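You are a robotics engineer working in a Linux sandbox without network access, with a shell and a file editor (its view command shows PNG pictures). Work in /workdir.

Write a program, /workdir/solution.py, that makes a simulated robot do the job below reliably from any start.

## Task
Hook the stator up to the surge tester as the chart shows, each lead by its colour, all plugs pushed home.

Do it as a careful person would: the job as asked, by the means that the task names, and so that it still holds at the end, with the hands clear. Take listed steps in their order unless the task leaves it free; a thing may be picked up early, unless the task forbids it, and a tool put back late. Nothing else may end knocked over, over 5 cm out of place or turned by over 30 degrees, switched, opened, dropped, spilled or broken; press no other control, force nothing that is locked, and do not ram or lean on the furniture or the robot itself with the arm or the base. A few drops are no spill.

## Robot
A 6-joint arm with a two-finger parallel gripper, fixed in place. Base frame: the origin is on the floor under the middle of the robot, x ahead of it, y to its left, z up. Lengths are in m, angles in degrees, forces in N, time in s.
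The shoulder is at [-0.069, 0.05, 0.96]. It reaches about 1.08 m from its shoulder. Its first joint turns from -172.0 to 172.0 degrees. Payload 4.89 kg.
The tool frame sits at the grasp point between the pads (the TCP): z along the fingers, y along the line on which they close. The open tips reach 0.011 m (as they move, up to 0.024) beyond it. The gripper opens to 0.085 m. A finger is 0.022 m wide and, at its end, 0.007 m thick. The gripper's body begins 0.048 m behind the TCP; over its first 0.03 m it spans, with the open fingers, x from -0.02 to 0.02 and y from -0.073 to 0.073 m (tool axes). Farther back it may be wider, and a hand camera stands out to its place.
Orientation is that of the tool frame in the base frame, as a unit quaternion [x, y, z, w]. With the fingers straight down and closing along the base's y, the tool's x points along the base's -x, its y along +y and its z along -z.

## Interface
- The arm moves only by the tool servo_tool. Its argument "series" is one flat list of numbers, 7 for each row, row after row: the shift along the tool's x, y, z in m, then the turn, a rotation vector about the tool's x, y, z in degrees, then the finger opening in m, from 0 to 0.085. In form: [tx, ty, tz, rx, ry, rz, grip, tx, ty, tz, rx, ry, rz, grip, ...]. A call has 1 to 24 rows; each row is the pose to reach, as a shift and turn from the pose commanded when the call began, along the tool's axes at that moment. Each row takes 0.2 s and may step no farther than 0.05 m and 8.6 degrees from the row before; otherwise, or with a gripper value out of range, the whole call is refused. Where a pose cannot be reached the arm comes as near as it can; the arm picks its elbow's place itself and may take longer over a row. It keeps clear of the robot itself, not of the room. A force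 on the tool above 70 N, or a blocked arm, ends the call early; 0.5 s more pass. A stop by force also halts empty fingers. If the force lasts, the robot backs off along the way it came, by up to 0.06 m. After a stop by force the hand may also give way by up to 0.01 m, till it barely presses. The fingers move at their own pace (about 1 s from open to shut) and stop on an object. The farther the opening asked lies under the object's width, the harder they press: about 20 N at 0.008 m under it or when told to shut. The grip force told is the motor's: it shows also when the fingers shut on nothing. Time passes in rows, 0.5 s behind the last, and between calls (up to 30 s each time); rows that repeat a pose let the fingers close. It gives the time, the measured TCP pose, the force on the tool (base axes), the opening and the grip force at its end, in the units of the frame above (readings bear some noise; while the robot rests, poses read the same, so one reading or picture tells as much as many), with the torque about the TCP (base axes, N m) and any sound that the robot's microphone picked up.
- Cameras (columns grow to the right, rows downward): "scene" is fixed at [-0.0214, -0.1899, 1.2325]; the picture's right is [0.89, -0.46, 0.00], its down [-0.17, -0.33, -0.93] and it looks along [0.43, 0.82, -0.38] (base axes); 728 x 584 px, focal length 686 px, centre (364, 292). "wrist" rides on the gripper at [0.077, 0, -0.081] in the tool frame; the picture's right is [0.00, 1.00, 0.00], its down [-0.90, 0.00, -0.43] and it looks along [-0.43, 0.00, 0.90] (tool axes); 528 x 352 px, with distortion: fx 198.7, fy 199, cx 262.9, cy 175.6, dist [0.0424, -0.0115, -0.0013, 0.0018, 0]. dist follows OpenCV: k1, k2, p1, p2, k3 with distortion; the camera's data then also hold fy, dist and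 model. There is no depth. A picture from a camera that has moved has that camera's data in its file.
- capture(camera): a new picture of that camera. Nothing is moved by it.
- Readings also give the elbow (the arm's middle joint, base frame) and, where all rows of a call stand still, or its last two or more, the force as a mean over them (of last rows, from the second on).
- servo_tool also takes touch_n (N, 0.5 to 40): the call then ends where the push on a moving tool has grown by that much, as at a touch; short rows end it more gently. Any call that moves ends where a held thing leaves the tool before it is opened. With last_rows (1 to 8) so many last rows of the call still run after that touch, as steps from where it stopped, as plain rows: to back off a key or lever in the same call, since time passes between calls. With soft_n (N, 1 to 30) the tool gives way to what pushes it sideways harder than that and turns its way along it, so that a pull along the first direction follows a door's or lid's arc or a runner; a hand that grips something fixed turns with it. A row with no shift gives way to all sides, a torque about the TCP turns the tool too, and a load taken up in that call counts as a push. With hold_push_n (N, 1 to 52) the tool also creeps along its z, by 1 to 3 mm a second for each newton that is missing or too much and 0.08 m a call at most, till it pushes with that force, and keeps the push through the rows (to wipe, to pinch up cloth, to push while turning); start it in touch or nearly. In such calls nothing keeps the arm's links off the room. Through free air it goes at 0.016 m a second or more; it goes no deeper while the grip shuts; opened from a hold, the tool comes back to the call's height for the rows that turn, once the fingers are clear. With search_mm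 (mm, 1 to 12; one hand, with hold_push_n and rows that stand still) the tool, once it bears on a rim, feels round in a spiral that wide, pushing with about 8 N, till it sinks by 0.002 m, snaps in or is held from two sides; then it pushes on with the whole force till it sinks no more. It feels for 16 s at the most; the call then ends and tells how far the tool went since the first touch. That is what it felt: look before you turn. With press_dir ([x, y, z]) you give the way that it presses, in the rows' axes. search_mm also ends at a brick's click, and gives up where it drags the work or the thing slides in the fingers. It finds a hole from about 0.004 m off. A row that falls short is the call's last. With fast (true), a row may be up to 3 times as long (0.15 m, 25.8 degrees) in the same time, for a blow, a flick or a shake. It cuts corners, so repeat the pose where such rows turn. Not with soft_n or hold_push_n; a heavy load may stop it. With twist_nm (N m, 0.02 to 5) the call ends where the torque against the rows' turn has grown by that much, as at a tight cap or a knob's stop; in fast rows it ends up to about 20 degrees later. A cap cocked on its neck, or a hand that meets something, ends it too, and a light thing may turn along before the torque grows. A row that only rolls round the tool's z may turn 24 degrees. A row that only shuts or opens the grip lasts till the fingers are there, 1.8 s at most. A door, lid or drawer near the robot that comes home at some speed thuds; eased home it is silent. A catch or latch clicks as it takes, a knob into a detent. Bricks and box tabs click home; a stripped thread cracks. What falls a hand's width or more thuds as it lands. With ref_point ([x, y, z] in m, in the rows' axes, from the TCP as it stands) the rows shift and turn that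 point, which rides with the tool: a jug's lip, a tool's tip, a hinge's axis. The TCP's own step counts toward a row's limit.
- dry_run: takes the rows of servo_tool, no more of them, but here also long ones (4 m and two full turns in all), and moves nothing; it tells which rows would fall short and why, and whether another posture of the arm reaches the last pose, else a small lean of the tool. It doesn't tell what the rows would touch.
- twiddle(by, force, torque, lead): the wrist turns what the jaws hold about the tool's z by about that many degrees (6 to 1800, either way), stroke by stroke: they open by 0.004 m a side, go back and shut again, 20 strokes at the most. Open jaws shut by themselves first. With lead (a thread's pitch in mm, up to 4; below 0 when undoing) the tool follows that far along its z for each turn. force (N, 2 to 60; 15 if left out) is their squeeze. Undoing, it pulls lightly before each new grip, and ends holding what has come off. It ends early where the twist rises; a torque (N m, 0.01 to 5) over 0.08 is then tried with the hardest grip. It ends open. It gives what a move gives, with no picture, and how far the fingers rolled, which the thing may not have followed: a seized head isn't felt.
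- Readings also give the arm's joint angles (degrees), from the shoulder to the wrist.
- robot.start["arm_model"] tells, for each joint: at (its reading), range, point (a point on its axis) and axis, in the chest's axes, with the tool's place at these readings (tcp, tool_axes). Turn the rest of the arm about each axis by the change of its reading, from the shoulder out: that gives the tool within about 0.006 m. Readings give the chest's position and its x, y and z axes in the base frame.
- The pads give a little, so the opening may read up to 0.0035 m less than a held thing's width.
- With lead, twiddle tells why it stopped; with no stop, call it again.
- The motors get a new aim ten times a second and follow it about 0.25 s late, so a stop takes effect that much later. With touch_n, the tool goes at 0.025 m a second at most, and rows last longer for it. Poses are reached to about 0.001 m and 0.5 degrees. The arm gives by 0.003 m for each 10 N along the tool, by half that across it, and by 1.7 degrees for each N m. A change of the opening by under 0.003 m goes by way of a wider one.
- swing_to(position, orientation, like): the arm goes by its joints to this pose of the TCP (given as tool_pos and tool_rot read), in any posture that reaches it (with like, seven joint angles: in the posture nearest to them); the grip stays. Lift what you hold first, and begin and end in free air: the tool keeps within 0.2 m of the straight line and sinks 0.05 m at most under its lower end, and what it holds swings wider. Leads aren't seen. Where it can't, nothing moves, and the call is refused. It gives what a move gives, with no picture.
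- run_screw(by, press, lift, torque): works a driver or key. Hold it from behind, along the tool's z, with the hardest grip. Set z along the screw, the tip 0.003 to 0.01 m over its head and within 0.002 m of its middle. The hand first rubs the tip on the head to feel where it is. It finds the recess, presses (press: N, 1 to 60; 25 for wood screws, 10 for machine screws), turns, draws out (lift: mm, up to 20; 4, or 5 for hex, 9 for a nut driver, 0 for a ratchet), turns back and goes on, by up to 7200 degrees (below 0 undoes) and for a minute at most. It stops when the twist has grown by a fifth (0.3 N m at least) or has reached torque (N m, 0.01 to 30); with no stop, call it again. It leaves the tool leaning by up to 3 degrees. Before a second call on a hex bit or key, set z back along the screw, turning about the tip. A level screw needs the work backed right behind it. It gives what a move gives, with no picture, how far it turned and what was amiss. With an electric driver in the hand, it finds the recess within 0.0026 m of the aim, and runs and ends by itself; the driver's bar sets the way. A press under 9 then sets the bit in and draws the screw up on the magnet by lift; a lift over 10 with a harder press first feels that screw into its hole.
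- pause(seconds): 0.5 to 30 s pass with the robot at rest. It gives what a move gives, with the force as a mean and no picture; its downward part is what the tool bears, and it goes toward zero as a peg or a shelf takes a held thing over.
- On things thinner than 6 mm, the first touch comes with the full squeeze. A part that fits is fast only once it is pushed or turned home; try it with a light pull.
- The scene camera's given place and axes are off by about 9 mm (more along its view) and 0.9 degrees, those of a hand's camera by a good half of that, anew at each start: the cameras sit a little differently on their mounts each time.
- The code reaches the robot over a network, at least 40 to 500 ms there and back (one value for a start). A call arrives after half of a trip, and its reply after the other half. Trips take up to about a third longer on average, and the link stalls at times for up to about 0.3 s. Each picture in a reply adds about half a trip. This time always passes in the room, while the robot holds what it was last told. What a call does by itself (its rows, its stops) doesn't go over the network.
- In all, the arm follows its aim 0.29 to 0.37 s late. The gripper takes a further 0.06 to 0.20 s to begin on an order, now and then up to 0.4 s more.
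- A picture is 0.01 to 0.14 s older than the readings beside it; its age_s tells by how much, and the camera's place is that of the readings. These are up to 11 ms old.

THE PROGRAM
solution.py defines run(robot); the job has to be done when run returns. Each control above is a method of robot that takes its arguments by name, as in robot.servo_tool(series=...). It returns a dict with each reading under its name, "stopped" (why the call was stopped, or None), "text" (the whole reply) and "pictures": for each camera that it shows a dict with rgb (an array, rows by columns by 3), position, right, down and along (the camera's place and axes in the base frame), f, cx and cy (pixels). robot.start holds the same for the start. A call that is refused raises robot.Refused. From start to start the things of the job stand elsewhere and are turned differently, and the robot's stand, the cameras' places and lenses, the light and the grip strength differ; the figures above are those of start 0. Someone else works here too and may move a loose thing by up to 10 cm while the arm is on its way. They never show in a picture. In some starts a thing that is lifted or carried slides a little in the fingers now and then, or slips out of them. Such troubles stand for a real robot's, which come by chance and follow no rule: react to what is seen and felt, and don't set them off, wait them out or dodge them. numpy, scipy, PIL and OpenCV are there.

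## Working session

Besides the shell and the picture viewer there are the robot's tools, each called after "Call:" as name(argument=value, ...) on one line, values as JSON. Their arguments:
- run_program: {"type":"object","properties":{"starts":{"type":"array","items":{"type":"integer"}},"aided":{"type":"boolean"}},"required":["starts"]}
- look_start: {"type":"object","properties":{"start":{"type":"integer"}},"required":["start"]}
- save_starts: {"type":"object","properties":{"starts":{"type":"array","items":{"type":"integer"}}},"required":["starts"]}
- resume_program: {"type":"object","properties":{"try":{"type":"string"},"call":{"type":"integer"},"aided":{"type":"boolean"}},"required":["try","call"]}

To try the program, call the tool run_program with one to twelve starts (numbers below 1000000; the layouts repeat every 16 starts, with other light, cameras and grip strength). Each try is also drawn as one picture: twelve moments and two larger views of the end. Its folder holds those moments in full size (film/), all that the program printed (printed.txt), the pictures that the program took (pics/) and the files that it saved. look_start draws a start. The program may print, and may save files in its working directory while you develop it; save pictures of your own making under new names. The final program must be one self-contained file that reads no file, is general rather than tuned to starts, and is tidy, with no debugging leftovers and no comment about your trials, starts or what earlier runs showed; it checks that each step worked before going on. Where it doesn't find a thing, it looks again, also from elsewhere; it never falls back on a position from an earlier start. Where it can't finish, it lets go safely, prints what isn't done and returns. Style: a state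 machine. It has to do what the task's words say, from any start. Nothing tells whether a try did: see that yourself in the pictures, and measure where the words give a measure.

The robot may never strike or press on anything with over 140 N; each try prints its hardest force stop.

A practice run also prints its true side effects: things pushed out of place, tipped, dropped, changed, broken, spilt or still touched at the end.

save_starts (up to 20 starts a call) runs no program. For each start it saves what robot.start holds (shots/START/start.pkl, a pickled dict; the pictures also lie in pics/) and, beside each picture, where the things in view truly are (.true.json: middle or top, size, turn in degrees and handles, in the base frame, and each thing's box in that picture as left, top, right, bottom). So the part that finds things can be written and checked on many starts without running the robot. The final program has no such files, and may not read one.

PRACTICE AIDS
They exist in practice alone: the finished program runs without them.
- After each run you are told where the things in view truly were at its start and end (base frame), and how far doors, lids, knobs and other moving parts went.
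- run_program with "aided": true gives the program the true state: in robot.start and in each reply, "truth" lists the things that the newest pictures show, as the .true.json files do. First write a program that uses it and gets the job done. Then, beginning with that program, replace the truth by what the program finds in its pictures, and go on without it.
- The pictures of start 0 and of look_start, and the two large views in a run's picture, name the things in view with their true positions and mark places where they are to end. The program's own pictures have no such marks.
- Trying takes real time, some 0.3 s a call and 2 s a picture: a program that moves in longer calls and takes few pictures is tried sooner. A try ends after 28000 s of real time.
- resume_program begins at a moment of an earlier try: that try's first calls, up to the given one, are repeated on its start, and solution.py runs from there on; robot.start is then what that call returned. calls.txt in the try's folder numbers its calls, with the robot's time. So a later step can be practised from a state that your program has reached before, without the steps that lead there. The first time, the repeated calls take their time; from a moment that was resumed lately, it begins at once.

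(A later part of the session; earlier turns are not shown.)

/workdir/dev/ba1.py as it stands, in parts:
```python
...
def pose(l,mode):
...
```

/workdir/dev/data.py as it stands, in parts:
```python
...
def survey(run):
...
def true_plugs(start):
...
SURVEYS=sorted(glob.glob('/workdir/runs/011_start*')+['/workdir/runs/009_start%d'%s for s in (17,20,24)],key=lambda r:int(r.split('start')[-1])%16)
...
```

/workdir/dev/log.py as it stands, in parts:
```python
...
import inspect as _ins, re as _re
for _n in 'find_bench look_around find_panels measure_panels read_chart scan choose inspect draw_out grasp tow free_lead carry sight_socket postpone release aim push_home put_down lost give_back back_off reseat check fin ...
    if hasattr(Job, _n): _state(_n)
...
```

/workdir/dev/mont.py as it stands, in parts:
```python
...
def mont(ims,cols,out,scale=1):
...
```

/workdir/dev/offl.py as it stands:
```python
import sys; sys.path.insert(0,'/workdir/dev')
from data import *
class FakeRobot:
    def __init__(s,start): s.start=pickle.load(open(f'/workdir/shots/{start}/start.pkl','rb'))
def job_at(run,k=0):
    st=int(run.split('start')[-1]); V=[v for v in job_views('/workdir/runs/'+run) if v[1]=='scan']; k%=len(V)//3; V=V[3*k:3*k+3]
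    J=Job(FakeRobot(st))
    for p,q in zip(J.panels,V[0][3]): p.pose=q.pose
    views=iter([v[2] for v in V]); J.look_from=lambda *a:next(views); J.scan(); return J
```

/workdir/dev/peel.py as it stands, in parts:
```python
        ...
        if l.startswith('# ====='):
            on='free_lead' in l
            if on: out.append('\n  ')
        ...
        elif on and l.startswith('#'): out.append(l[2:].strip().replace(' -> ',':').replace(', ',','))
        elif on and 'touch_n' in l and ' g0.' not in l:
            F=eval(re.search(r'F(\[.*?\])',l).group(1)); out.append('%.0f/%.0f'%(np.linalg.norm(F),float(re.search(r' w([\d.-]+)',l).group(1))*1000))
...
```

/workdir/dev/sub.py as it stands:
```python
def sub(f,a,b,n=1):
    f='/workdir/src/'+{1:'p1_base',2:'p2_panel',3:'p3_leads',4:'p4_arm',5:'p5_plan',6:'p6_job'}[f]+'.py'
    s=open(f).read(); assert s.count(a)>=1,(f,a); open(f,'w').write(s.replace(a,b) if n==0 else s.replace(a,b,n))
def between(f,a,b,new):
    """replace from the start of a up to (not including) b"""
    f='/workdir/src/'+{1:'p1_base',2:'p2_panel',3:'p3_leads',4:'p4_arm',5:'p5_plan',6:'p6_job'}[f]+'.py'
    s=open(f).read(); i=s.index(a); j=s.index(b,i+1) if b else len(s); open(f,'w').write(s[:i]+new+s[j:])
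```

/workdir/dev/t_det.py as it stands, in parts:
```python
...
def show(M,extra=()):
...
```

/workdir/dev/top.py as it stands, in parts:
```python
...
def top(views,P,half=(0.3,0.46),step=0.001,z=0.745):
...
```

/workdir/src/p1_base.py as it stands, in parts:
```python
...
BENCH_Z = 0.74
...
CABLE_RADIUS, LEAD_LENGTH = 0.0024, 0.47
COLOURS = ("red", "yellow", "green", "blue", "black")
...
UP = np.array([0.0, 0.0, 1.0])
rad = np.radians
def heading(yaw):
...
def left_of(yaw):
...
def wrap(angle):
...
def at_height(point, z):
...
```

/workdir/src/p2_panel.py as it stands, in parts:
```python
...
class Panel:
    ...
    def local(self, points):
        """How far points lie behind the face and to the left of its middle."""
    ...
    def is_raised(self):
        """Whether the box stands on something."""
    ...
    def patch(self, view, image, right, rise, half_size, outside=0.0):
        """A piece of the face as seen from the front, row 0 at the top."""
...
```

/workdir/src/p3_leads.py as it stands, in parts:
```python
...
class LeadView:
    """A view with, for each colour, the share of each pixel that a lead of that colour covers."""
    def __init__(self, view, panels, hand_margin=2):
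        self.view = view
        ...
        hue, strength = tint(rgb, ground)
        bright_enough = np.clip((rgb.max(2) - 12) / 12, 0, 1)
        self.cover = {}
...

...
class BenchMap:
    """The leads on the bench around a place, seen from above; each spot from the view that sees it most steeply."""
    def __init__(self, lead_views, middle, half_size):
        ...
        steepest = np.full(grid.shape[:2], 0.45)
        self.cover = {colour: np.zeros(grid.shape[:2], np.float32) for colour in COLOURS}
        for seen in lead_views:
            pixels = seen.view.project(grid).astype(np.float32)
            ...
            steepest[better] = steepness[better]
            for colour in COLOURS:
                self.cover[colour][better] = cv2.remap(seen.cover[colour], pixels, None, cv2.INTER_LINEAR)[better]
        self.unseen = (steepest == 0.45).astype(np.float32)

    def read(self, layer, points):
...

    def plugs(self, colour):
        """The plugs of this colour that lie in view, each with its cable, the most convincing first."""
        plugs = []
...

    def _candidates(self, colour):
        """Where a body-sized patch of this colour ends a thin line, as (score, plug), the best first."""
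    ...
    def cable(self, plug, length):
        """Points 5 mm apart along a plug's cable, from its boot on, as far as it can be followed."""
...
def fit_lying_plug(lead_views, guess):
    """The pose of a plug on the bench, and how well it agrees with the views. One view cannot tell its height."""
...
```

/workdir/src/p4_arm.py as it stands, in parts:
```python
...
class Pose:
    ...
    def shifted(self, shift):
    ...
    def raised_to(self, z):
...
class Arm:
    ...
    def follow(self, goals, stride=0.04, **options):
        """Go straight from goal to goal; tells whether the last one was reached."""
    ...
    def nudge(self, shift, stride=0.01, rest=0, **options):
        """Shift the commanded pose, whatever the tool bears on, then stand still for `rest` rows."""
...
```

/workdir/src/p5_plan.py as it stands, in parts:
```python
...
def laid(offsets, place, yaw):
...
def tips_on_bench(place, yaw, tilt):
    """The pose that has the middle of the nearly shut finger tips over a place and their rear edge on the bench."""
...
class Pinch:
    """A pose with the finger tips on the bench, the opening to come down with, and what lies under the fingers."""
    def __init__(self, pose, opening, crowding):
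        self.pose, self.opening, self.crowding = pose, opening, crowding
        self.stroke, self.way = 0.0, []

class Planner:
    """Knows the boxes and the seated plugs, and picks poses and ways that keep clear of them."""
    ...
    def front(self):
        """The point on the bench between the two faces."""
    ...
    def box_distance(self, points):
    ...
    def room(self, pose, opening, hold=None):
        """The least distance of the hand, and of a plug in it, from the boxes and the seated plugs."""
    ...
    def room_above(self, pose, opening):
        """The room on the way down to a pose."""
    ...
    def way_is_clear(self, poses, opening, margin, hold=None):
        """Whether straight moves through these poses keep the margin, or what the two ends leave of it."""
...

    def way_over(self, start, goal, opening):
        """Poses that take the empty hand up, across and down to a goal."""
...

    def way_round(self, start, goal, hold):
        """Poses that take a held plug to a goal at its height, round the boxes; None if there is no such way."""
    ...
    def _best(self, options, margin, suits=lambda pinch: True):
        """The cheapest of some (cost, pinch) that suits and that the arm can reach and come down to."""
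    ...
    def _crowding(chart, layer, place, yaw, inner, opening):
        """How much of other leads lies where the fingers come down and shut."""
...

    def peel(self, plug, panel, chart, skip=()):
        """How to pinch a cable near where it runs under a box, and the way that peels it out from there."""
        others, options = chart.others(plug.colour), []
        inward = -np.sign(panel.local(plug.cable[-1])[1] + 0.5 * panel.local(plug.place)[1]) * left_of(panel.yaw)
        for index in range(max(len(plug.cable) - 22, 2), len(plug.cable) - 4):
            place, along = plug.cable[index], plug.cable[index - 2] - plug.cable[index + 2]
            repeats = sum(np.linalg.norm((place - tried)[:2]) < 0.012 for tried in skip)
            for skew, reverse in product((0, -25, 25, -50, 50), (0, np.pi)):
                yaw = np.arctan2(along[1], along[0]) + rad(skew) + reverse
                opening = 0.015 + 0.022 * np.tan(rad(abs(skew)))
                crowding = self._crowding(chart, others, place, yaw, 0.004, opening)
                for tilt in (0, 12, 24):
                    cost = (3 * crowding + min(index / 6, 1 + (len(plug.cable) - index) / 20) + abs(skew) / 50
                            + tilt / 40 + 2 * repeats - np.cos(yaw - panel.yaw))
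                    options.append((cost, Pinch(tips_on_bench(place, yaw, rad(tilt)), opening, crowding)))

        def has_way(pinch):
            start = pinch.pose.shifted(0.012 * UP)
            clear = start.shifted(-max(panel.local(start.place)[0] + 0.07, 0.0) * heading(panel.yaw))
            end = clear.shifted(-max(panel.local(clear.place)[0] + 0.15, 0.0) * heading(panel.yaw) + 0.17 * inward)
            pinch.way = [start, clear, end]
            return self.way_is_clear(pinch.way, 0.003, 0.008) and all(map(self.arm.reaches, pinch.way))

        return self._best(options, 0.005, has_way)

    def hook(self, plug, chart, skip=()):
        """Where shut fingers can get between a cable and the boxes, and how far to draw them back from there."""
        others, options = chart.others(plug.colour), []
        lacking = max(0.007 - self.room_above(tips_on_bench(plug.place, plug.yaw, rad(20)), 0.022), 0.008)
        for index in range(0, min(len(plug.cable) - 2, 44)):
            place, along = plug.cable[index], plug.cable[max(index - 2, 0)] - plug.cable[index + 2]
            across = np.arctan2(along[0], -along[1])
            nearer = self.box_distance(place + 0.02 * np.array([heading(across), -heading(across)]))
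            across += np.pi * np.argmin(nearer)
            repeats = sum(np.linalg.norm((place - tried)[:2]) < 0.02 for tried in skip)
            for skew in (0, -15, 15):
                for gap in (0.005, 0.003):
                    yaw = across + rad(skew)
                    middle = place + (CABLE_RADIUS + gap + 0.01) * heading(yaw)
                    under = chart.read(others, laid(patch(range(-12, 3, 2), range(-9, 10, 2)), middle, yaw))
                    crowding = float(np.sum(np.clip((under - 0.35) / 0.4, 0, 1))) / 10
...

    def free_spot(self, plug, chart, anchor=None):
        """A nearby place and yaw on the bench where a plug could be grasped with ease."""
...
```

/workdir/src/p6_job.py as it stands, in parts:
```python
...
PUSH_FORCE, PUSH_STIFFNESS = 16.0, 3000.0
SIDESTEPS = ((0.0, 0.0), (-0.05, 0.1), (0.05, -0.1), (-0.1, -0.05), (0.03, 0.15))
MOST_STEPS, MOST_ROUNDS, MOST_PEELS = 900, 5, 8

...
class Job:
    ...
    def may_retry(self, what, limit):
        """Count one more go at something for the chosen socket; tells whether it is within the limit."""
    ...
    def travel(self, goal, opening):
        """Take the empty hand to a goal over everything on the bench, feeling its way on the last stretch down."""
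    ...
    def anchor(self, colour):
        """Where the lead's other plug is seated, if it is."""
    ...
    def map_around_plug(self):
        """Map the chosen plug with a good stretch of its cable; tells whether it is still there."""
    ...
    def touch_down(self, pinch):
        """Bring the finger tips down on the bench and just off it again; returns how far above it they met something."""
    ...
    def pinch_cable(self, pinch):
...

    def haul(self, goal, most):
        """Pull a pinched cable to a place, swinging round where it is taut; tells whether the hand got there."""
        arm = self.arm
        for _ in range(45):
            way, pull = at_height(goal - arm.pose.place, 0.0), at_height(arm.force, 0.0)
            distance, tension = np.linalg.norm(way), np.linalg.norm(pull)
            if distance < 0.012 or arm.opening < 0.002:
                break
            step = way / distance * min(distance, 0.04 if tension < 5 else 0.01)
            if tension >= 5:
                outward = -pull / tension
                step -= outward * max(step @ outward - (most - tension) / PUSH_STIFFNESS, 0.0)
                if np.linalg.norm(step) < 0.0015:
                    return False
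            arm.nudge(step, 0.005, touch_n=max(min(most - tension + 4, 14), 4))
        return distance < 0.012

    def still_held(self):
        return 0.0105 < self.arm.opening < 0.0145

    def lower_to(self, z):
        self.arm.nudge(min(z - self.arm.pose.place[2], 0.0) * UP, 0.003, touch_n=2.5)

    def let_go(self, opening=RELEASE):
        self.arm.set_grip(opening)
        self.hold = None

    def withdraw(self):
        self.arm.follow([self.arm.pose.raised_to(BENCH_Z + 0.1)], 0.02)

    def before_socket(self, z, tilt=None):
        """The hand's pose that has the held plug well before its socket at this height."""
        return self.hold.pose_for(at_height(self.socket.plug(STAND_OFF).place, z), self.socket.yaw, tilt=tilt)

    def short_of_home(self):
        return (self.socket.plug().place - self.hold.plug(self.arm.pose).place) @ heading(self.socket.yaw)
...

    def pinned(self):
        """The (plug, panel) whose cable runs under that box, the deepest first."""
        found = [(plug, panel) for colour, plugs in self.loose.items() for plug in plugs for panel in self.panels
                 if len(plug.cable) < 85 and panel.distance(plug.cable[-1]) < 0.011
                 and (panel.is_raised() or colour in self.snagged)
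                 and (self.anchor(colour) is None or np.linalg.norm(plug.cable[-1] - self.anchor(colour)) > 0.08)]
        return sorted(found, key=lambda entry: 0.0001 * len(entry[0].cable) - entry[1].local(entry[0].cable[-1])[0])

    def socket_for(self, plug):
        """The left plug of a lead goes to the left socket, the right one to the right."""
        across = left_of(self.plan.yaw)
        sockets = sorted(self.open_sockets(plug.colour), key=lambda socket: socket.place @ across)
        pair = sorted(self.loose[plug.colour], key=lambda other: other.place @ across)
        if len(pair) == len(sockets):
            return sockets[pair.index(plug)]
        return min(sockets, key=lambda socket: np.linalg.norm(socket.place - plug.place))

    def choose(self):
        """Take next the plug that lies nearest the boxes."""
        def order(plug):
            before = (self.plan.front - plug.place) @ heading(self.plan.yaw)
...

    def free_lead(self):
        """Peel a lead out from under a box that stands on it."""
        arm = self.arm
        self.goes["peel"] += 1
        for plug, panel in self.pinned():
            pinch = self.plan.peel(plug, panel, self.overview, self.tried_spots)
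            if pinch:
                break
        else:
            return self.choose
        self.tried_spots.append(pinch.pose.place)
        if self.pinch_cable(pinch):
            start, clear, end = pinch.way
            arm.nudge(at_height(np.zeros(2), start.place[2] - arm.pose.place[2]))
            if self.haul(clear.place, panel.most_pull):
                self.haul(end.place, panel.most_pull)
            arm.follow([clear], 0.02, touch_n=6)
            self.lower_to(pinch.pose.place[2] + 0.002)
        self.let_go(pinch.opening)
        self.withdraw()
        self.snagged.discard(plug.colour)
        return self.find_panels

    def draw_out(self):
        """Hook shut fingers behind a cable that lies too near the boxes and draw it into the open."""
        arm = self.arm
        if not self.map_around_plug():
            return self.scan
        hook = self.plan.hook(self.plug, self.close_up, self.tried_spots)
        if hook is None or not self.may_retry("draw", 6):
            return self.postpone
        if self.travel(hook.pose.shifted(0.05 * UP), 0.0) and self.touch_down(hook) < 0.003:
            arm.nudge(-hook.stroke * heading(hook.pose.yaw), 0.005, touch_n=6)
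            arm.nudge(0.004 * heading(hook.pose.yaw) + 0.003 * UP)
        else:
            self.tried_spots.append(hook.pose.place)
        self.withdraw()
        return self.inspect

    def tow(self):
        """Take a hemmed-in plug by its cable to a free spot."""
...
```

View /workdir/tmp/m.png

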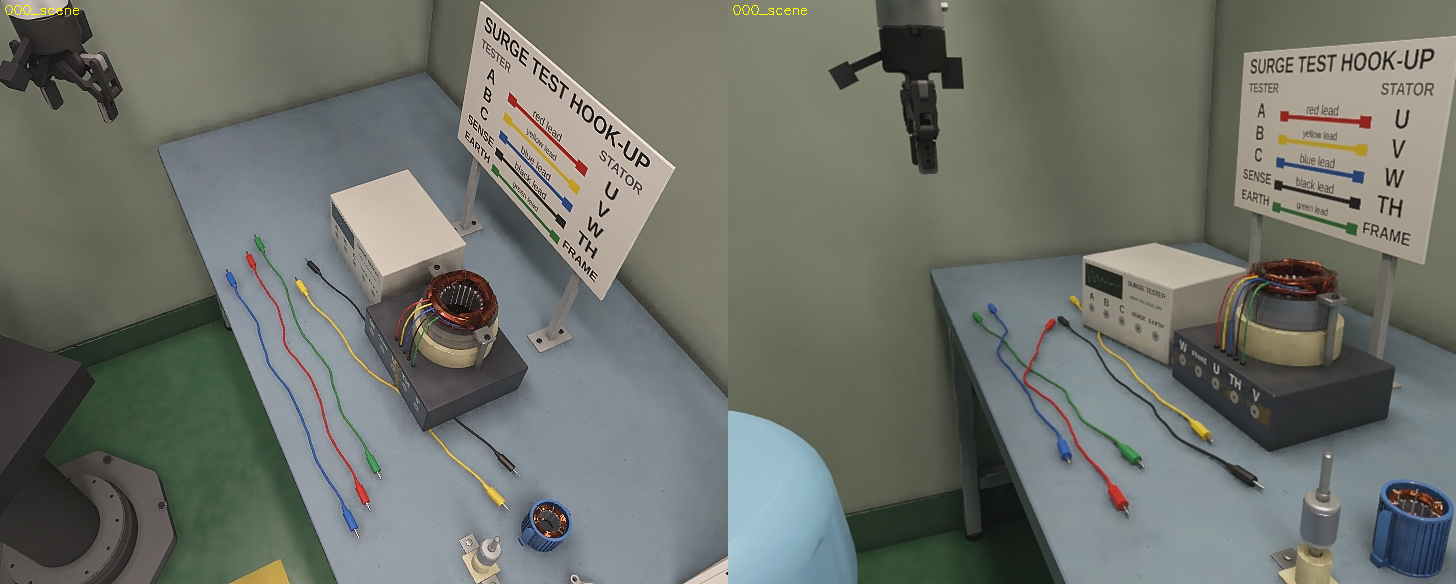

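```bash
cd /workdir; cat > tmp/ed.py <<'E'
from sub import *
between(6,'    def haul(self, goal, most):','    def still_held','''    def haul(self, goal, most):
        """Pull a pinched cable to a place, swinging round where it is taut; tells whether the hand got there."""
        arm, taut, stalls = self.arm, False, 0
        for _ in range(60):
            way, pull = at_height(goal - arm.pose.place, 0.0), at_height(arm.force, 0.0)
            distance, tension = np.linalg.norm(way), np.linalg.norm(pull)
            if distance < 0.012:
                return True
            if arm.opening < 0.0015 or stalls > 5:
                break
            if not taut:
                taut = not arm.nudge(way, 0.01, touch_n=8)
                continue
            step = way / distance * 0.008
            if tension > 4:
                outward = -pull / tension
                step -= outward * max(step @ outward - (most - tension) / PUSH_STIFFNESS, 0.0)
            if self.plan.room(arm.pose.shifted(step), 0.003) < 0.002:
                break
            stalls = stalls + 1 if np.linalg.norm(step) < 0.0015 else 0
            arm.nudge(step, 0.004)
            taut = np.linalg.norm(arm.force) > 3
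        return False

    def draw(self, hook):
        """Set the shut fingers down behind a cable and draw them back."""
        arm, ahead = self.arm, heading(hook.pose.yaw)
        if self.travel(hook.pose.shifted(0.05 * UP), 0.0) and self.touch_down(hook) < 0.003:
            arm.nudge(-hook.stroke * ahead, 0.005, touch_n=6)
            arm.nudge(0.004 * ahead + 0.003 * UP)
        else:
            self.tried_spots.append(hook.pose.place)
        self.withdraw()

''')
between(6,'    def pinned(self):','    def socket_for','''    def pinned(self):
        """The (plug, panel) whose cable runs under that box: the lead least far under first, by its deeper end."""
        found = [(plug, panel) for colour, plugs in self.loose.items() for plug in plugs for panel in self.panels
                 if len(plug.cable) < 85 and panel.distance(plug.cable[-1]) < 0.011
                 and (panel.is_raised() or colour in self.snagged)
                 and (self.anchor(colour) is None or np.linalg.norm(plug.cable[-1] - self.anchor(colour)) > 0.08)]
        depths = {plug: panel.local(plug.cable[-1])[0] + 0.1 * panel.local(plug.place)[0] for plug, panel in found}

        def order(entry):
            deepest = max(depth for plug, depth in depths.items() if plug.colour == entry[0].colour)
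            return self.goes[self.end_of(*entry)] // 3, deepest, -depths[entry[0]]

        return sorted(found, key=order)

    @staticmethod
    def end_of(plug, panel):
        """A name for one end of a pinned lead."""
        return f"{plug.colour} {'left' if panel.local(plug.place)[1] > 0 else 'right'}"

''')
between(6,'    def free_lead(self):','    def tow(self):','''    def free_lead(self):
        """Choose an end of a pinned lead to peel; where the hand has no room at it, draw it into the open first."""
        self.goes["peel"] += 1
        for plug, panel in self.pinned():
            self.goes[self.end_of(plug, panel)] += 1
            self.plug, self.pinch = plug, self.plan.peel(plug, panel, self.overview, self.tried_spots)
            if self.pinch:
                return self.peel
            hook = self.plan.hook(plug, self.overview, self.tried_spots, pinned=True)
            if hook:
                self.draw(hook)
                return self.scan
        return self.choose

    def peel(self):
        """Peel a lead out from under a box that stands on it."""
        arm, pinch = self.arm, self.pinch
        self.tried_spots.append(pinch.pose.place)
        if self.pinch_cable(pinch):
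            start, clear, end = pinch.way
            arm.nudge((start.place[2] - arm.pose.place[2]) * UP, 0.005, touch_n=8)
            if self.haul(clear.place, pinch.most_pull):
                self.haul(end.place, pinch.most_pull)
            if self.plan.way_is_clear([arm.pose, clear], 0.003, 0.008):
                arm.follow([clear], 0.02, touch_n=6)
            self.lower_to(pinch.pose.place[2] + 0.002)
        self.let_go(pinch.opening)
        self.withdraw()
        self.snagged.discard(self.plug.colour)
        return self.find_panels

    def draw_out(self):
        """Hook a cable that lies too near the boxes and draw it into the open."""
        if not self.map_around_plug():
            return self.scan
        hook = self.plan.hook(self.plug, self.close_up, self.tried_spots)
        if hook is None or not self.may_retry("draw", 6):
            return self.postpone
        self.draw(hook)
        return self.inspect

''')
sub(6,'MOST_STEPS, MOST_ROUNDS, MOST_PEELS = 900, 5, 8','MOST_STEPS, MOST_ROUNDS, MOST_PEELS = 900, 5, 12')
sub(5,'self.stroke, self.way = 0.0, []','self.stroke, self.way, self.most_pull = 0.0, [], 0.0')
between(5,'    def way_over(self','    def way_round','''    def within_reach(self, pose):
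        """The pose, brought as far toward the robot as it takes for the arm to reach it."""
        inward = -heading(np.arctan2(pose.place[1], pose.place[0]))
        return next(filter(self.arm.reaches, (pose.shifted(back * inward) for back in np.arange(0, 0.2, 0.02))), pose)

    def way_over(self, start, goal, opening):
        """Poses that take the empty hand up, across and down to a goal."""
        near = np.linalg.norm((goal.place - start.place)[:2]) < 0.06 and abs(wrap(goal.yaw - start.yaw)) < rad(30)
        for height in ([0.0] if near else []) + [0.16, 0.2, 0.25, 0.3]:
            way = [self.within_reach(pose.raised_to(BENCH_Z + height)) for pose in (start, goal)] + [goal]
            if self.way_is_clear([start] + way, opening, 0.02):
                break
        return way

''')
between(5,'    def peel(self','    def free_spot','''    def peel(self, plug, panel, chart, skip=()):
        """How to pinch a cable near where it runs under a box, and the way that peels it out from there."""
        others, options = chart.others(plug.colour), []
        inward = -np.sign(panel.local(plug.cable[-1])[1] + 0.5 * panel.local(plug.place)[1]) * left_of(panel.yaw)
        for index in range(max(len(plug.cable) - 24, 1), len(plug.cable) - 4):
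            place, along = plug.cable[index], plug.cable[max(index - 2, 0)] - plug.cable[index + 2]
            repeats = sum(np.linalg.norm((place - tried)[:2]) < 0.012 for tried in skip)
            for (skew, tilt), reverse in product(((0, 0), (0, 12), (0, 24), (-22, 0), (22, 0), (-15, 12), (15, 12)),
                                                 (0, np.pi)):
                yaw = np.arctan2(along[1], along[0]) + rad(skew) + reverse
                opening = 0.015 + 0.022 * np.tan(rad(abs(skew)))
                crowding = self._crowding(chart, others, place, yaw, 0.004, opening)
                cost = (3 * crowding + min(index / 6, 1 + (len(plug.cable) - index) / 20) + abs(skew) / 40
                        + tilt / 40 + 2 * repeats - np.cos(yaw - panel.yaw))
                options.append((cost, Pinch(tips_on_bench(place, yaw, rad(tilt)), opening, crowding)))

        def has_way(pinch):
            start = pinch.pose.shifted(0.018 * UP)
            clear = start.shifted(-max(panel.local(start.place)[0] + 0.085, 0.0) * heading(panel.yaw))
            end = clear.shifted(-max(panel.local(clear.place)[0] + 0.15, 0.0) * heading(panel.yaw) + 0.17 * inward)
            pinch.way, pinch.most_pull = [start, clear, end], panel.most_pull
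            return self.way_is_clear(pinch.way, 0.003, 0.008) and all(map(self.arm.reaches, pinch.way))

        return self._best(options, 0.005, has_way)

    def hook(self, plug, chart, skip=(), pinned=False):
        """Where shut fingers can get between a cable and the boxes, and how far to draw them back from there."""
        others, options = chart.others(plug.colour), []
        lacking = max(0.007 - self.room_above(tips_on_bench(plug.place, plug.yaw, rad(20)), 0.022), 0.008)
        first, last = (max(len(plug.cable) - 22, 0), len(plug.cable) - 10) if pinned else (0, len(plug.cable) - 2)
        for index in range(first, min(last, first + 44)):
            place, along = plug.cable[index], plug.cable[max(index - 2, 0)] - plug.cable[index + 2]
            across = np.arctan2(along[0], -along[1])
            sides = np.array([heading(across), -heading(across)])
            across += np.pi * np.argmin(self.box_distance(place + 0.02 * sides) - 0.01 * sides @ heading(self.yaw))
            repeats = sum(np.linalg.norm((place - tried)[:2]) < 0.02 for tried in skip)
            for skew in (0, -15, 15):
                for gap in (0.005, 0.003):
                    yaw = across + rad(skew)
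                    middle = place + (CABLE_RADIUS + gap + 0.01) * heading(yaw)
                    under = chart.read(others, laid(patch(range(-12, 3, 2), range(-9, 10, 2)), middle, yaw))
                    crowding = float(np.sum(np.clip((under - 0.35) / 0.4, 0, 1))) / 10
                    pinch = Pinch(tips_on_bench(middle, yaw, rad(25)), 0.0, crowding)
                    pinch.stroke = gap + (0.08 if pinned else min(0.8 * lacking + 0.001 * index, 0.07))
                    farness = (last - index if pinned else index) / 8
                    options.append((3 * crowding + farness + abs(skew) / 30 - 100 * gap + 2 * repeats, pinch))
        return self._best(options, 0.003)

''')
E
dev/py tmp/ed.py; sed -i 's/tow free_lead carry/tow free_lead peel carry/' dev/log.py; sed -i "s/on='free_lead' in l/on='free_lead' in l or '= peel' in l/; s/elif on and 'touch_n' in l and ' g0.' not in l:/elif on and ' F\[' in l and ' g0.' not in l:/" dev/peel.py
cat > tmp/a.py <<'E'
from offl import *
for r in (17,34,42,43):
  J=job_at('018_start%d'%r)
  for plug,panel in J.pinned():
    p=J.plan.peel(plug,panel,J.overview); h=J.plan.hook(plug,J.overview,pinned=True)
    f=lambda p:p and (np.round(panel.local(p.pose.place),3).tolist(),round(np.degrees(wrap(p.pose.yaw-panel.yaw))),round(np.degrees(p.pose.tilt)),round(p.crowding,2))
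    print(r,J.end_of(plug,panel),len(plug.cable),np.round(panel.local(plug.cable[-1]),3),'peel',f(p),'hook',f(h))
E
dev/py tmp/a.py; cat dev/build.sh
```

```text
17 black left 32 [0.014 0.114] peel None hook ([0.013, 0.175], 9, 25, 0.0)
17 yellow right 24 [ 0.012 -0.117] peel ([0.043, -0.221], -79, 0, 0.07) hook ([0.03, -0.163], 20, 25, 0.0)
17 yellow left 52 [-0.005 -0.018] peel None hook ([-0.025, 0.038], 17, 25, 0.0)
34 black left 55 [-0.005  0.062] peel ([-0.02, 0.135], -88, 0, 0.0) hook ([-0.012, 0.126], 6, 25, 0.0)
34 black right 30 [-0.005  0.008] peel None hook None
42 yellow right 17 [ 0.038 -0.116] peel ([0.071, -0.172], -41, 0, 0.04) hook ([0.069, -0.155], 31, 25, 0.0)
42 yellow left 52 [-0.005  0.01 ] peel ([-0.053, 0.045], -33, 0, 0.01) hook ([-0.047, 0.049], 35, 25, 0.06)
43 yellow left 16 [0.032 0.117] peel None hook ([0.051, 0.169], -18, 25, 0.07)
43 yellow right 65 [-0.006  0.056] peel None hook ([-0.027, -0.004], -12, 25, 0.0)
#!/bin/bash
cd /workdir; cat src/p*.py dev/hooks.py dev/log.py "$@" > solution.py; python3 -c "import ast;ast.parse(open('solution.py').read())" && python3 -c "exec(open('solution.py').read())"
```

```bash
cd /workdir; cat > tmp/a.py <<'E'
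from offl import *
J=job_at('018_start17')
for p in J.loose['black']: print(p.place,len(p.cable),np.round(J.panels[1].local(p.place),3),np.round(J.panels[1].local(p.cable[-1]),3))
M=J.overview; 
for s,g in M._candidates('black')[:6]: print(round(s,2),g.place,len(M.cable(g,0.06)),[round(fit_lying_plug([v],g)[1],2) for v in M.views])
ims=[]
for v in M.views:
    im=v.view.rgb[...,::-1].astype(np.uint8).copy(); im[~v.open]=im[~v.open]//2+np.uint8((60,0,60)); ims.append(im)
mont(ims,3,'tmp/m.png')
E
dev/py tmp/a.py
```

```text
[ 0.5215 -0.4752  0.7465] 32 [-0.025  0.287] [0.014 0.114]
[ 0.2558 -0.9133  0.7465] 15 [ 0.095 -0.211] [ 0.064 -0.123]
1.33 [ 0.5232 -0.4757  0.7465] 13 [1.0, 1.0, 1.0]
1.31 [ 0.2553 -0.9131  0.7465] 13 [1.0, 0.0, 0.0]
1.0 [ 0.4154 -0.3041  0.7465] 8 [0.0, 0.42, 0.46]
0.96 [ 0.2744 -0.4021  0.7465] 8 [0.02, 0.47, 0.0]
0.94 [ 0.44   -0.2699  0.7465] 13 [0.0, 0.1, 0.47]
0.92 [ 0.1528 -0.48    0.7465] 13 [0.44, 0.0, 0.0]
```

View /workdir/tmp/m.png

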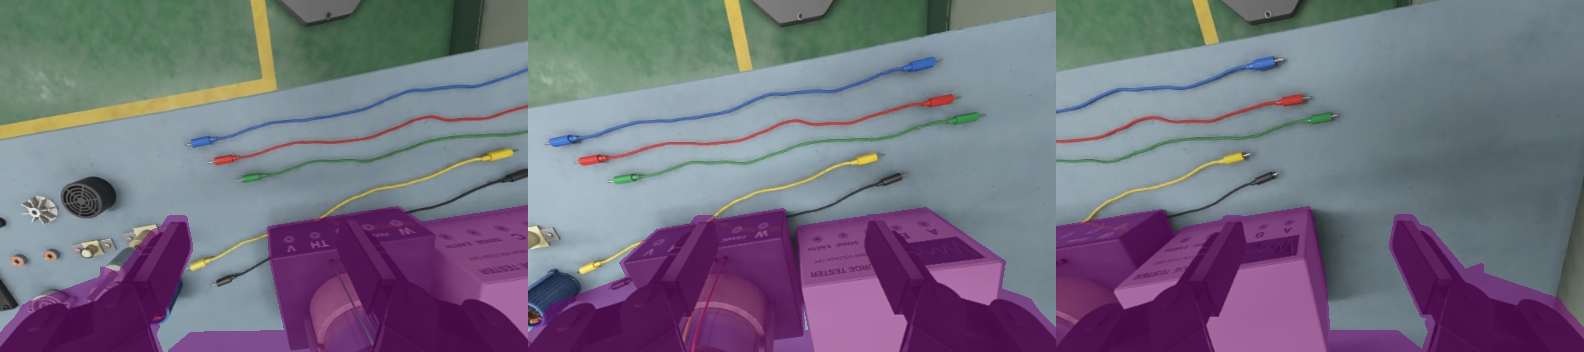

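```bash
cd /workdir; dev/py - <<'E'
from sub import *
sub(6,'panel.distance(plug.cable[-1]) < 0.011','panel.distance(plug.cable[-1]) < 0.02')
sub(6,'''for colour, plugs in self.loose.items() for plug in plugs for panel in self.panels
                 if''','''for colour, plugs in self.loose.items() for plug in plugs
                 for panel in [min(self.panels, key=lambda panel: panel.distance(plug.cable[-1]))]
                 if''')
E
cat > dev/e6.py <<'E'
class Exp(Job):
    def choose(self): return self.finish
MOST_PEELS = 7
_JOB = Exp
E
dev/build.sh dev/e6.py
```

```text
(no output)
```

Call:
run_program(starts=[17,34,42,43])

```text
start 17: the program ran to its end; ended at 424 s after 217 calls; force stops 0; side effects: none; picture: runs/019_start17/film.png
truly, at the start (base frame, m): red test lead middle [0.312, -0.536, 0.743]; red test plug middle [0.494, -0.353, 0.746], turned -42.0 degrees; red test plug middle [0.129, -0.718, 0.746], turned -40.0 degrees; yellow test lead middle [0.327, -0.688, 0.743]; yellow test plug middle [0.468, -0.472, 0.746], turned -39.0 degrees; yellow test plug middle [0.195, -0.91, 0.746], turned 148.0 degrees; blue test lead middle [0.264, -0.526, 0.743]; blue test plug middle [0.439, -0.337, 0.746], turned -41.0 degrees; blue test plug middle [0.087, -0.714, 0.746], turned 128.0 degrees; black test lead middle [0.387, -0.695, 0.743]; black test plug middle [0.521, -0.474, 0.746], turned -29.0 degrees; black test plug middle [0.253, -0.915, 0.746], turned 0.0 degrees; green test lead middle [0.361, -0.534, 0.743]; green test plug middle [0.541, -0.349, 0.746], turned -42.0 degrees; green test plug middle [0.18, -0.718, 0.746], turned 123.0 degrees
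truly, at the end (base frame, m): red test lead middle [0.311, -0.536, 0.743]; red test plug middle [0.493, -0.354, 0.747], turned -40.0 degrees; red test plug middle [0.126, -0.712, 0.747], turned -23.0 degrees; yellow test lead middle [0.336, -0.606, 0.743]; yellow test plug middle [0.493, -0.409, 0.746], turned 144.0 degrees; yellow test plug middle [0.155, -0.777, 0.747], turned 144.0 degrees; blue test lead middle [0.264, -0.526, 0.743]; blue test plug middle [0.439, -0.337, 0.747], turned -35.0 degrees; blue test plug middle [0.087, -0.714, 0.747], turned 34.0 degrees; black test lead middle [0.207, -0.641, 0.749]; black test plug middle [0.291, -0.542, 0.747], turned -126.0 degrees; black test plug middle [0.132, -0.81, 0.747], turned -177.0 degrees; green test lead middle [0.332, -0.555, 0.743]; green test plug middle [0.516, -0.373, 0.746], turned -47.0 degrees; green test plug middle [0.151, -0.74, 0.747], turned 136.0 degrees; surge tester middle [0.592, -0.617, 0.803], turned -135.0 degrees
Not done: red plug in A, red plug in U, yellow plug in B, yellow plug in V, blue plug in C, blue plug in W, black plug in SENSE, black plug in TH, green plug in EARTH, green plug in FRAME
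0 seated; {'scan': 7, 'free_lead': 6, 'peel': 5} pushes 0 last finish

start 34: the program ran to its end; ended at 111 s after 54 calls; force stops 0; side effects: none; picture: runs/019_start34/film.png
truly, at the start (base frame, m): red test lead middle [0.306, 0.515, 0.743]; red test plug middle [0.297, 0.769, 0.746], turned 18.0 degrees; red test plug middle [0.305, 0.259, 0.746], turned 6.0 degrees; yellow test lead middle [0.367, 0.51, 0.743]; yellow test plug middle [0.367, 0.768, 0.746], turned 2.0 degrees; yellow test plug middle [0.367, 0.252, 0.746], turned 177.0 degrees; blue test lead middle [0.243, 0.463, 0.743]; blue test plug middle [0.245, 0.721, 0.746], turned 2.0 degrees; blue test plug middle [0.24, 0.205, 0.746], turned 156.0 degrees; black test lead middle [0.428, 0.465, 0.743]; black test plug middle [0.428, 0.722, 0.746], turned -4.0 degrees; black test plug middle [0.442, 0.209, 0.746], turned -178.0 degrees; green test lead middle [0.265, 0.593, 0.743]; green test plug middle [0.257, 0.85, 0.746], turned 6.0 degrees; green test plug middle [0.311, 0.347, 0.746], turned -153.0 degrees
truly, at the end (base frame, m): red test lead middle [0.306, 0.515, 0.743]; red test plug middle [0.297, 0.769, 0.746], turned 16.0 degrees; red test plug middle [0.304, 0.259, 0.747], turned 175.0 degrees; yellow test lead middle [0.365, 0.508, 0.743]; yellow test plug middle [0.367, 0.765, 0.747], turned 5.0 degrees; yellow test plug middle [0.367, 0.251, 0.747], turned 163.0 degrees; blue test lead middle [0.243, 0.463, 0.743]; blue test plug middle [0.245, 0.721, 0.746], turned 2.0 degrees; blue test plug middle [0.24, 0.205, 0.746], turned 156.0 degrees; black test lead middle [0.393, 0.467, 0.744]; black test plug middle [0.437, 0.695, 0.747], turned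 -33.0 degrees; black test plug middle [0.435, 0.228, 0.747], turned -171.0 degrees; green test lead middle [0.266, 0.593, 0.743]; green test plug middle [0.258, 0.85, 0.747], turned -176.0 degrees; green test plug middle [0.311, 0.346, 0.747], turned 27.0 degrees; surge tester middle [0.561, 0.637, 0.803], turned -87.0 degrees
Not done: red plug in A, red plug in U, yellow plug in B, yellow plug in V, blue plug in C, blue plug in W, black plug in SENSE, black plug in TH, green plug in EARTH, green plug in FRAME
0 seated; {'scan': 2, 'free_lead': 1, 'peel': 1} pushes 0 last finish

start 42: the program ran to its end; ended at 189 s after 90 calls; force stops 0; side effects: none; picture: runs/019_start42/film.png
truly, at the start (base frame, m): red test lead middle [0.344, 0.528, 0.743]; red test plug middle [0.343, 0.786, 0.746], turned 3.0 degrees; red test plug middle [0.343, 0.27, 0.746], turned 6.0 degrees; yellow test lead middle [0.495, 0.394, 0.744]; yellow test plug middle [0.488, 0.636, 0.746], turned -22.0 degrees; yellow test plug middle [0.564, 0.152, 0.746], turned 16.0 degrees; blue test lead middle [0.43, 0.618, 0.743]; blue test plug middle [0.433, 0.874, 0.746], turned 2.0 degrees; blue test plug middle [0.426, 0.364, 0.747], turned -24.0 degrees; black test lead middle [0.413, 0.485, 0.744]; black test plug middle [0.419, 0.74, 0.746], turned 178.0 degrees; black test plug middle [0.417, 0.229, 0.746], turned -1.0 degrees; green test lead middle [0.382, 0.495, 0.743]; green test plug middle [0.377, 0.753, 0.746], turned 3.0 degrees; green test plug middle [0.385, 0.237, 0.746], turned 166.0 degrees; surge tester middle [0.601, 0.623, 0.803], turned -89.0 degrees
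truly, at the end (base frame, m): red test lead middle [0.344, 0.528, 0.743]; red test plug middle [0.343, 0.27, 0.746], turned 6.0 degrees; yellow test lead middle [0.45, 0.404, 0.744]; yellow test plug middle [0.482, 0.634, 0.747], turned -25.0 degrees; yellow test plug middle [0.414, 0.201, 0.747], turned -104.0 degrees; blue test lead middle [0.428, 0.645, 0.743]; blue test plug middle [0.43, 0.392, 0.747], turned -156.0 degrees; black test lead middle [0.413, 0.483, 0.743]; black test plug middle [0.421, 0.226, 0.746], turned 5.0 degrees; green test lead middle [0.382, 0.495, 0.743]; green test plug middle [0.384, 0.237, 0.747], turned 180.0 degrees; small rotor middle [0.46, 0.075, 0.807], turned -90.0 degrees; stator frame middle [0.565, 0.075, 0.77], turned -90.0 degrees; fan cowl middle [0.37, 0.02, 0.755], turned -90.0 degrees; stator contact block middle [0.602, 0.357, 0.831], turned -99.0 degrees; wave washer middle [0.465, -0.025, 0.757], turned -90.0 degrees
Not done: red plug in A, red plug in U, yellow plug in B, yellow plug in V, blue plug in C, blue plug in W, black plug in SENSE, black plug in TH, green plug in EARTH, green plug in FRAME
0 seated; {'scan': 3, 'free_lead': 2, 'peel': 2} pushes 0 last finish

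start 43: the program ran to its end; ended at 276 s after 170 calls; force stops 0; side effects: none; picture: runs/019_start43/film.png
truly, at the start (base frame, m): red test lead middle [0.354, 0.539, 0.744]; red test plug middle [0.424, 0.778, 0.746], turned -33.0 degrees; red test plug middle [0.348, 0.284, 0.746], turned 179.0 degrees; yellow test lead middle [0.49, 0.626, 0.743]; yellow test plug middle [0.502, 0.882, 0.746], turned 178.0 degrees; yellow test plug middle [0.492, 0.369, 0.746], turned 1.0 degrees; blue test lead middle [0.326, 0.644, 0.744]; blue test plug middle [0.344, 0.898, 0.746], turned -180.0 degrees; blue test plug middle [0.323, 0.387, 0.746], turned -5.0 degrees; black test lead middle [0.461, 0.526, 0.743]; black test plug middle [0.448, 0.784, 0.746], turned 8.0 degrees; black test plug middle [0.49, 0.271, 0.746], turned -172.0 degrees; green test lead middle [0.35, 0.605, 0.743]; green test plug middle [0.308, 0.86, 0.746], turned 7.0 degrees; green test plug middle [0.392, 0.351, 0.746], turned 176.0 degrees
truly, at the end (base frame, m): red test lead middle [0.343, 0.544, 0.744]; red test plug middle [0.396, 0.794, 0.747], turned -19.0 degrees; red test plug middle [0.331, 0.288, 0.747], turned 179.0 degrees; yellow test lead middle [0.366, 0.66, 0.747]; yellow test plug middle [0.434, 0.83, 0.747], turned 2.0 degrees; yellow test plug middle [0.444, 0.553, 0.747], turned -84.0 degrees; blue test lead middle [0.326, 0.643, 0.744]; blue test plug middle [0.343, 0.899, 0.747], turned 177.0 degrees; blue test plug middle [0.323, 0.386, 0.747], turned 0.0 degrees; black test lead middle [0.435, 0.538, 0.743]; black test plug middle [0.423, 0.794, 0.747], turned -2.0 degrees; black test plug middle [0.487, 0.286, 0.747], turned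 142.0 degrees; green test lead middle [0.35, 0.605, 0.743]; green test plug middle [0.309, 0.86, 0.747], turned 10.0 degrees; green test plug middle [0.392, 0.351, 0.747], turned 139.0 degrees; small rotor middle [0.46, 0.125, 0.807], turned -90.0 degrees
Not done: red plug in A, red plug in U, yellow plug in B, yellow plug in V, blue plug in C, blue plug in W, black plug in SENSE, black plug in TH, green plug in EARTH, green plug in FRAME
0 seated; {'scan': 6, 'free_lead': 5, 'peel': 3} pushes 0 last finish
```

```bash
cd /workdir; for r in 17 34 42 43; do python3 dev/peel.py 019_start$r; done; python3 dev/top.py 019_start17:-1 019_start34:-1 019_start42:-1 019_start43:-1
```

```text
019_start17 tes z0.9 sta z10.5 
   peel:pinch P[0.2119,-0.8847,0.7645] y-124 t0 w15 cr0.01 
   touch_down:-0.0005 0/8 1/8 1/8 haul:True 0/8 haul:True 1/8 1/8 tes z0.7 sta z4.6 
   peel:None hook:pinch P[0.4761,-0.5745,0.7668] y328 t25 w0 cr0.00 1/0 1/0 1/0 1/0 0/0 1/0 1/0 1/0 touch_down:-0.0009 6/0 1/0 1/0 
   peel:pinch P[0.2733,-0.8846,0.7645] y59 t0 w15 cr0.00 
   touch_down:-0.0004 0/6 4/6 1/6 8/6 13/6 18/6 22/6 28/6 31/6 35/6 36/6 34/6 35/6 33/6 34/6 33/6 35/6 33/6 34/6 33/6 32/6 haul:True 5/6 8/6 9/6 10/6 10/6 11/6 haul:True 4/6 2/6 tes z0.1 sta z3.8 
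   peel:pinch P[0.4337,-0.5252,0.7645] y240 t0 w15 cr0.00 
   touch_down:-0.0004 0/3 2/3 3/3 12/3 23/3 34/3 35/3 34/3 haul:True 3/3 5/3 7/3 haul:True 4/3 4/3 tes z0.2 sta z3.6 
   peel:pinch P[0.3711,-0.5897,0.7645] y262 t0 w15 cr0.00 
   touch_down:-0.0004 0/3 4/3 3/3 23/3 26/3 27/3 28/3 25/3 haul:True 2/3 8/3 13/3 15/3 16/3 18/3 16/3 18/4 18/4 21/4 17/4 16/4 18/4 17/4 17/4 haul:True 1/3 1/3 tes z0.0 sta z2.5 
   peel:pinch P[0.3013,-0.6724,0.7662] y282 t12 w15 cr0.00 
   touch_down:-0.0006 0/3 2/3 4/3 18/3 19/3 21/3 1/3 1/3 haul:True 1/3 haul:True 1/3 1/3 tes z0.3 sta z-0.1
019_start34 tes z-4.7 sta z0.5 
   peel:pinch P[0.4114,0.505,0.7645] y274 t0 w15 cr0.00 
   touch_down:-0.0001 0/3 7/3 1/3 14/3 22/3 24/3 25/3 1/3 1/3 haul:True 1/3 haul:True 1/3 1/3 tes z-0.5 sta z-0.8
019_start42 tes z5.4 sta z8.2 
   peel:pinch P[0.5524,0.1917,0.7645] y-51 t0 w24 cr0.05 
   touch_down:-0.0001 0/3 4/3 4/3 13/3 15/3 20/3 23/3 26/3 26/3 29/3 28/3 29/3 30/3 30/3 29/3 28/3 28/3 haul:True 3/3 haul:True 5/3 4/3 tes z-0.1 sta z1.1 
   peel:pinch P[0.4691,0.4476,0.7645] y314 t0 w24 cr0.00 
   touch_down:0.0 1/3 6/3 2/3 16/3 26/3 1/3 haul:True 1/3 haul:True 1/3 1/3 tes z-0.1 sta z-1.1
019_start43 tes z4.5 sta z-0.7 
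   peel:None hook:pinch P[0.5061,0.8388,0.7668] y358 t25 w0 cr0.04 1/0 1/0 1/0 1/0 1/0 0/0 1/0 0/0 touch_down:-0.0007 1/0 1/0 0/0 
   peel:pinch P[0.4565,0.8104,0.7662] y338 t12 w15 cr0.11 
   touch_down:0.0065 tes z2.4 sta z-0.4 
   peel:pinch P[0.4424,0.8179,0.7645] y331 t0 w15 cr0.14 
   touch_down:0.0048 tes z2.7 sta z-0.3 
   peel:None hook:pinch P[0.4825,0.6468,0.7668] y6 t25 w0 cr0.00 1/0 1/0 1/0 1/0 1/0 1/0 1/0 1/0 touch_down:-0.0008 2/0 1/0 1/0 
   peel:pinch P[0.4506,0.6722,0.7662] y45 t12 w15 cr0.00 
   touch_down:-0.0003 0/3 7/3 4/3 20/3 21/3 21/3 21/3 22/3 22/3 21/3 22/3 21/3 20/3 23/3 21/3 22/3 22/3 20/3 haul:True 3/3 8/3 17/3 19/3 22/3 21/3 20/3 21/3 22/3 22/3 21/3 21/3 22/3 21/3 20/3 21/3 22/3 22/3 23/3 23/3 23/3 24/3 21/3 22/3 22/3 22/3 21/3 23/3 22/3 23/3 22/3 22/3 1/2 1/2 haul:True 2/2 1/2 tes z-0.2 sta z-0.1
```

View /workdir/tmp/m.png

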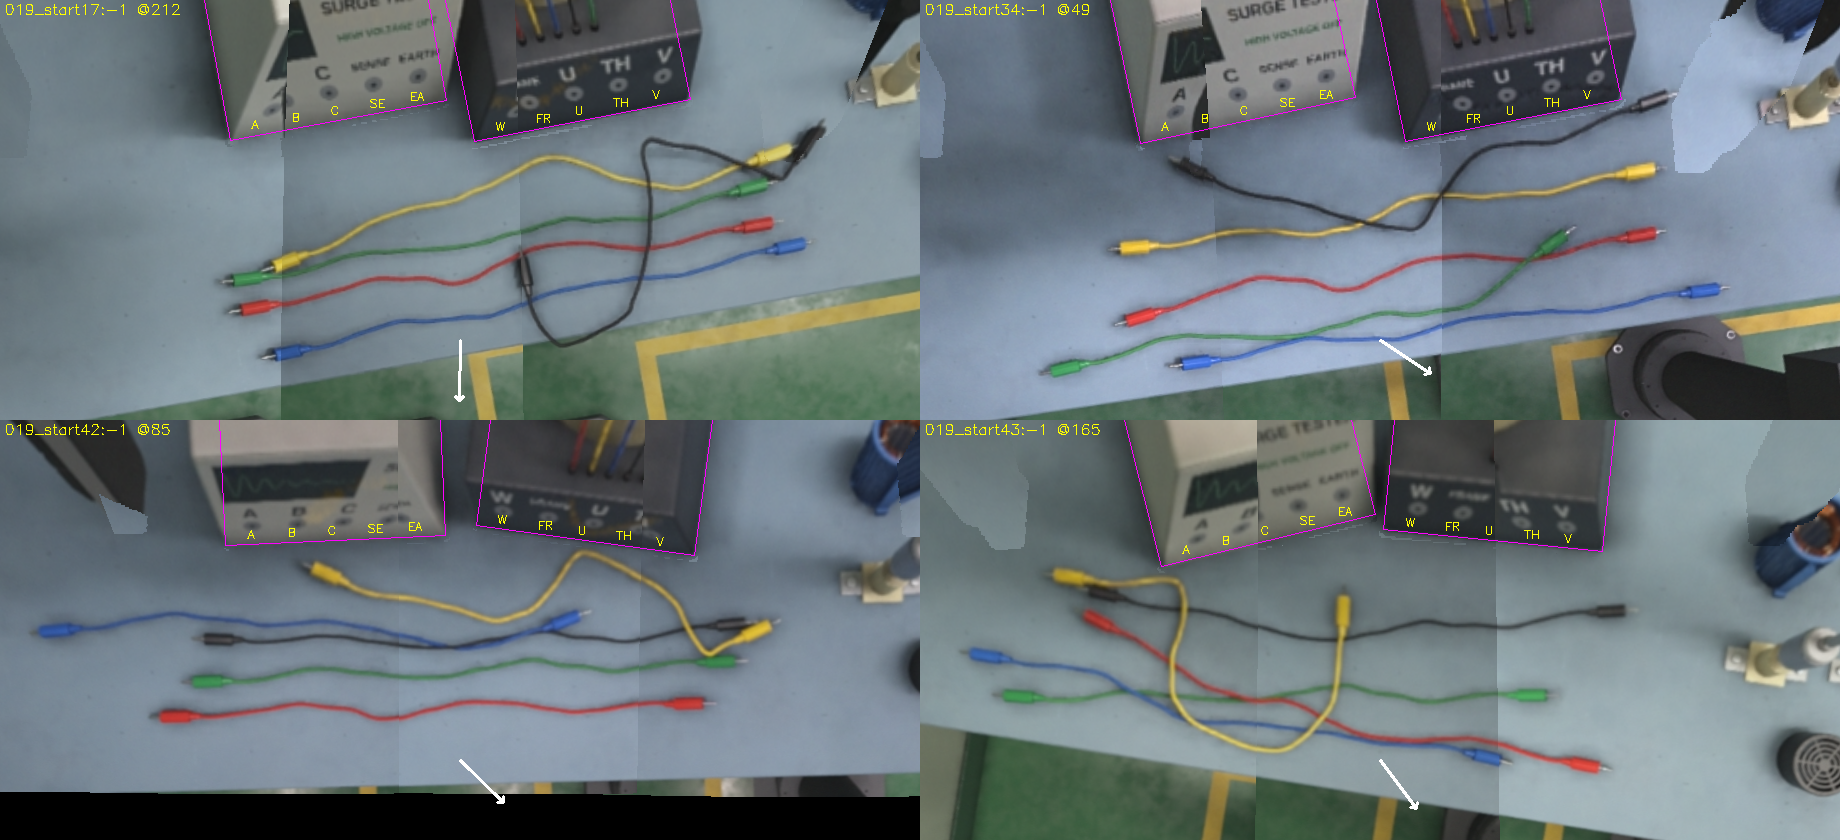

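```bash
cd /workdir; nproc; dev/py - <<'E'
from sub import *
sub(3,'''        bright_enough = np.clip''','''        self.bare = cv2.medianBlur((strength < 0.035).astype(np.uint8), 3).astype(np.float32)
        bright_enough = np.clip''')
sub(3,'''        self.cover = {colour: np.zeros(grid.shape[:2], np.float32) for colour in COLOURS}
''','''        self.bare = np.zeros(grid.shape[:2], np.float32)
        self.cover = {colour: np.zeros(grid.shape[:2], np.float32) for colour in COLOURS}
''')
sub(3,'''            for colour in COLOURS:
                self.cover[colour][better] = cv2.remap(seen.cover[colour], pixels, None, cv2.INTER_LINEAR)[better]
''','''            for layer, image in [(self.bare, seen.bare)] + [(self.cover[name], seen.cover[name]) for name in COLOURS]:
                layer[better] = cv2.remap(image, pixels, None, cv2.INTER_LINEAR)[better]
''')
sub(3,'''    def plugs(self, colour):
        """The plugs of this''','''    def front_edge(self, front, yaw):
        """The bench's front edge, as its inward direction and how far along that it lies; None if it does not show."""
        aside, best = np.arange(-0.4, 0.4, 0.004)[:, None], (0.3, None)
        outs = np.arange(0.1, 0.4, 0.001)
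        for inward in yaw + rad(np.arange(-25, 25.1, 0.5)):
            lines = front - outs[:, None, None] * heading(inward) + aside * left_of(inward)
            seen = 1 - self.read(self.unseen, lines)
            bare = np.sum(self.read(self.bare, lines) * seen, 1) / np.maximum(seen.sum(1), 1)
            drop = (bare[:-4] - bare[4:]) * (seen.mean(1)[4:] > 0.3)
            if drop.max() > best[0]:
                best = drop.max(), (heading(inward), front @ heading(inward) - outs[np.argmax(drop) + 2])
        return best[1]

    def plugs(self, colour):
        """The plugs of this''')
E
cat > tmp/a.py <<'E'
from data import *
import time
from top import top
ims=[]
for run in SURVEYS:
    st=int(run.split('start')[-1]); P,V,yaw,C=survey(run); T=true_plugs(st)
    pl=Planner(None,P,[]); M=BenchMap([LeadView(v,P) for v in V[-3:]],pl.front-0.1*heading(pl.yaw),0.52)
    t=time.time(); e=M.front_edge(pl.front,pl.yaw); t=time.time()-t
    print(st%16,e and ('%.1f %.3f'%(np.degrees(np.arctan2(e[0][1],e[0][0])),pl.front@e[0]-e[1]),sorted((round((x@e[0]-e[1])*1000),n) for n,x in T)[:3]),round(t,1))
    im,px=top(V[-3:],P,(0.36,0.5))
    if e:
        c=pl.front-(pl.front@e[0]-e[1])*e[0]; s=np.cross(UP,e[0]); cv2.polylines(im,[px(np.array([c-.5*s,c+.5*s]))],False,(0,0,255),2)
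    cv2.putText(im,str(st%16),(8,40),0,1.4,(0,255,255),3); ims.append(im)
mont(ims,4,'tmp/m.png',0.48)
E
dev/py tmp/a.py
```

```text
2
0 ('0.1 0.255', [(46, 'blue'), (52, 'blue'), (80, 'red')]) 0.6
1 ('-44.9 0.233', [(32, 'blue'), (48, 'blue'), (81, 'red')]) 0.8
2 ('0.2 0.241', [(23, 'blue'), (30, 'blue'), (42, 'green')]) 0.5
3 ('-0.2 0.253', [(20, 'green'), (22, 'blue'), (25, 'blue')]) 0.5
4 None 0.5
5 ('-44.9 0.243', [(31, 'red'), (51, 'blue'), (57, 'red')]) 0.6
6 ('-0.3 0.258', [(39, 'blue'), (55, 'blue'), (59, 'yellow')]) 0.5
7 ('-0.2 0.271', [(25, 'blue'), (43, 'blue'), (77, 'red')]) 0.5
8 ('-0.1 0.243', [(35, 'blue'), (40, 'blue'), (69, 'red')]) 0.5
9 ('-0.0 0.264', [(51, 'red'), (63, 'blue'), (94, 'red')]) 0.5
10 ('0.0 0.246', [(77, 'red'), (77, 'red'), (111, 'green')]) 0.5
11 ('-0.2 0.257', [(42, 'green'), (59, 'blue'), (78, 'blue')]) 0.5
12 ('-0.3 0.239', [(35, 'blue'), (50, 'blue'), (81, 'red')]) 0.7
13 ('0.1 0.271', [(40, 'blue'), (83, 'red'), (86, 'blue')]) 0.9
14 ('-0.4 0.258', [(25, 'blue'), (37, 'blue'), (81, 'red')]) 0.7
```

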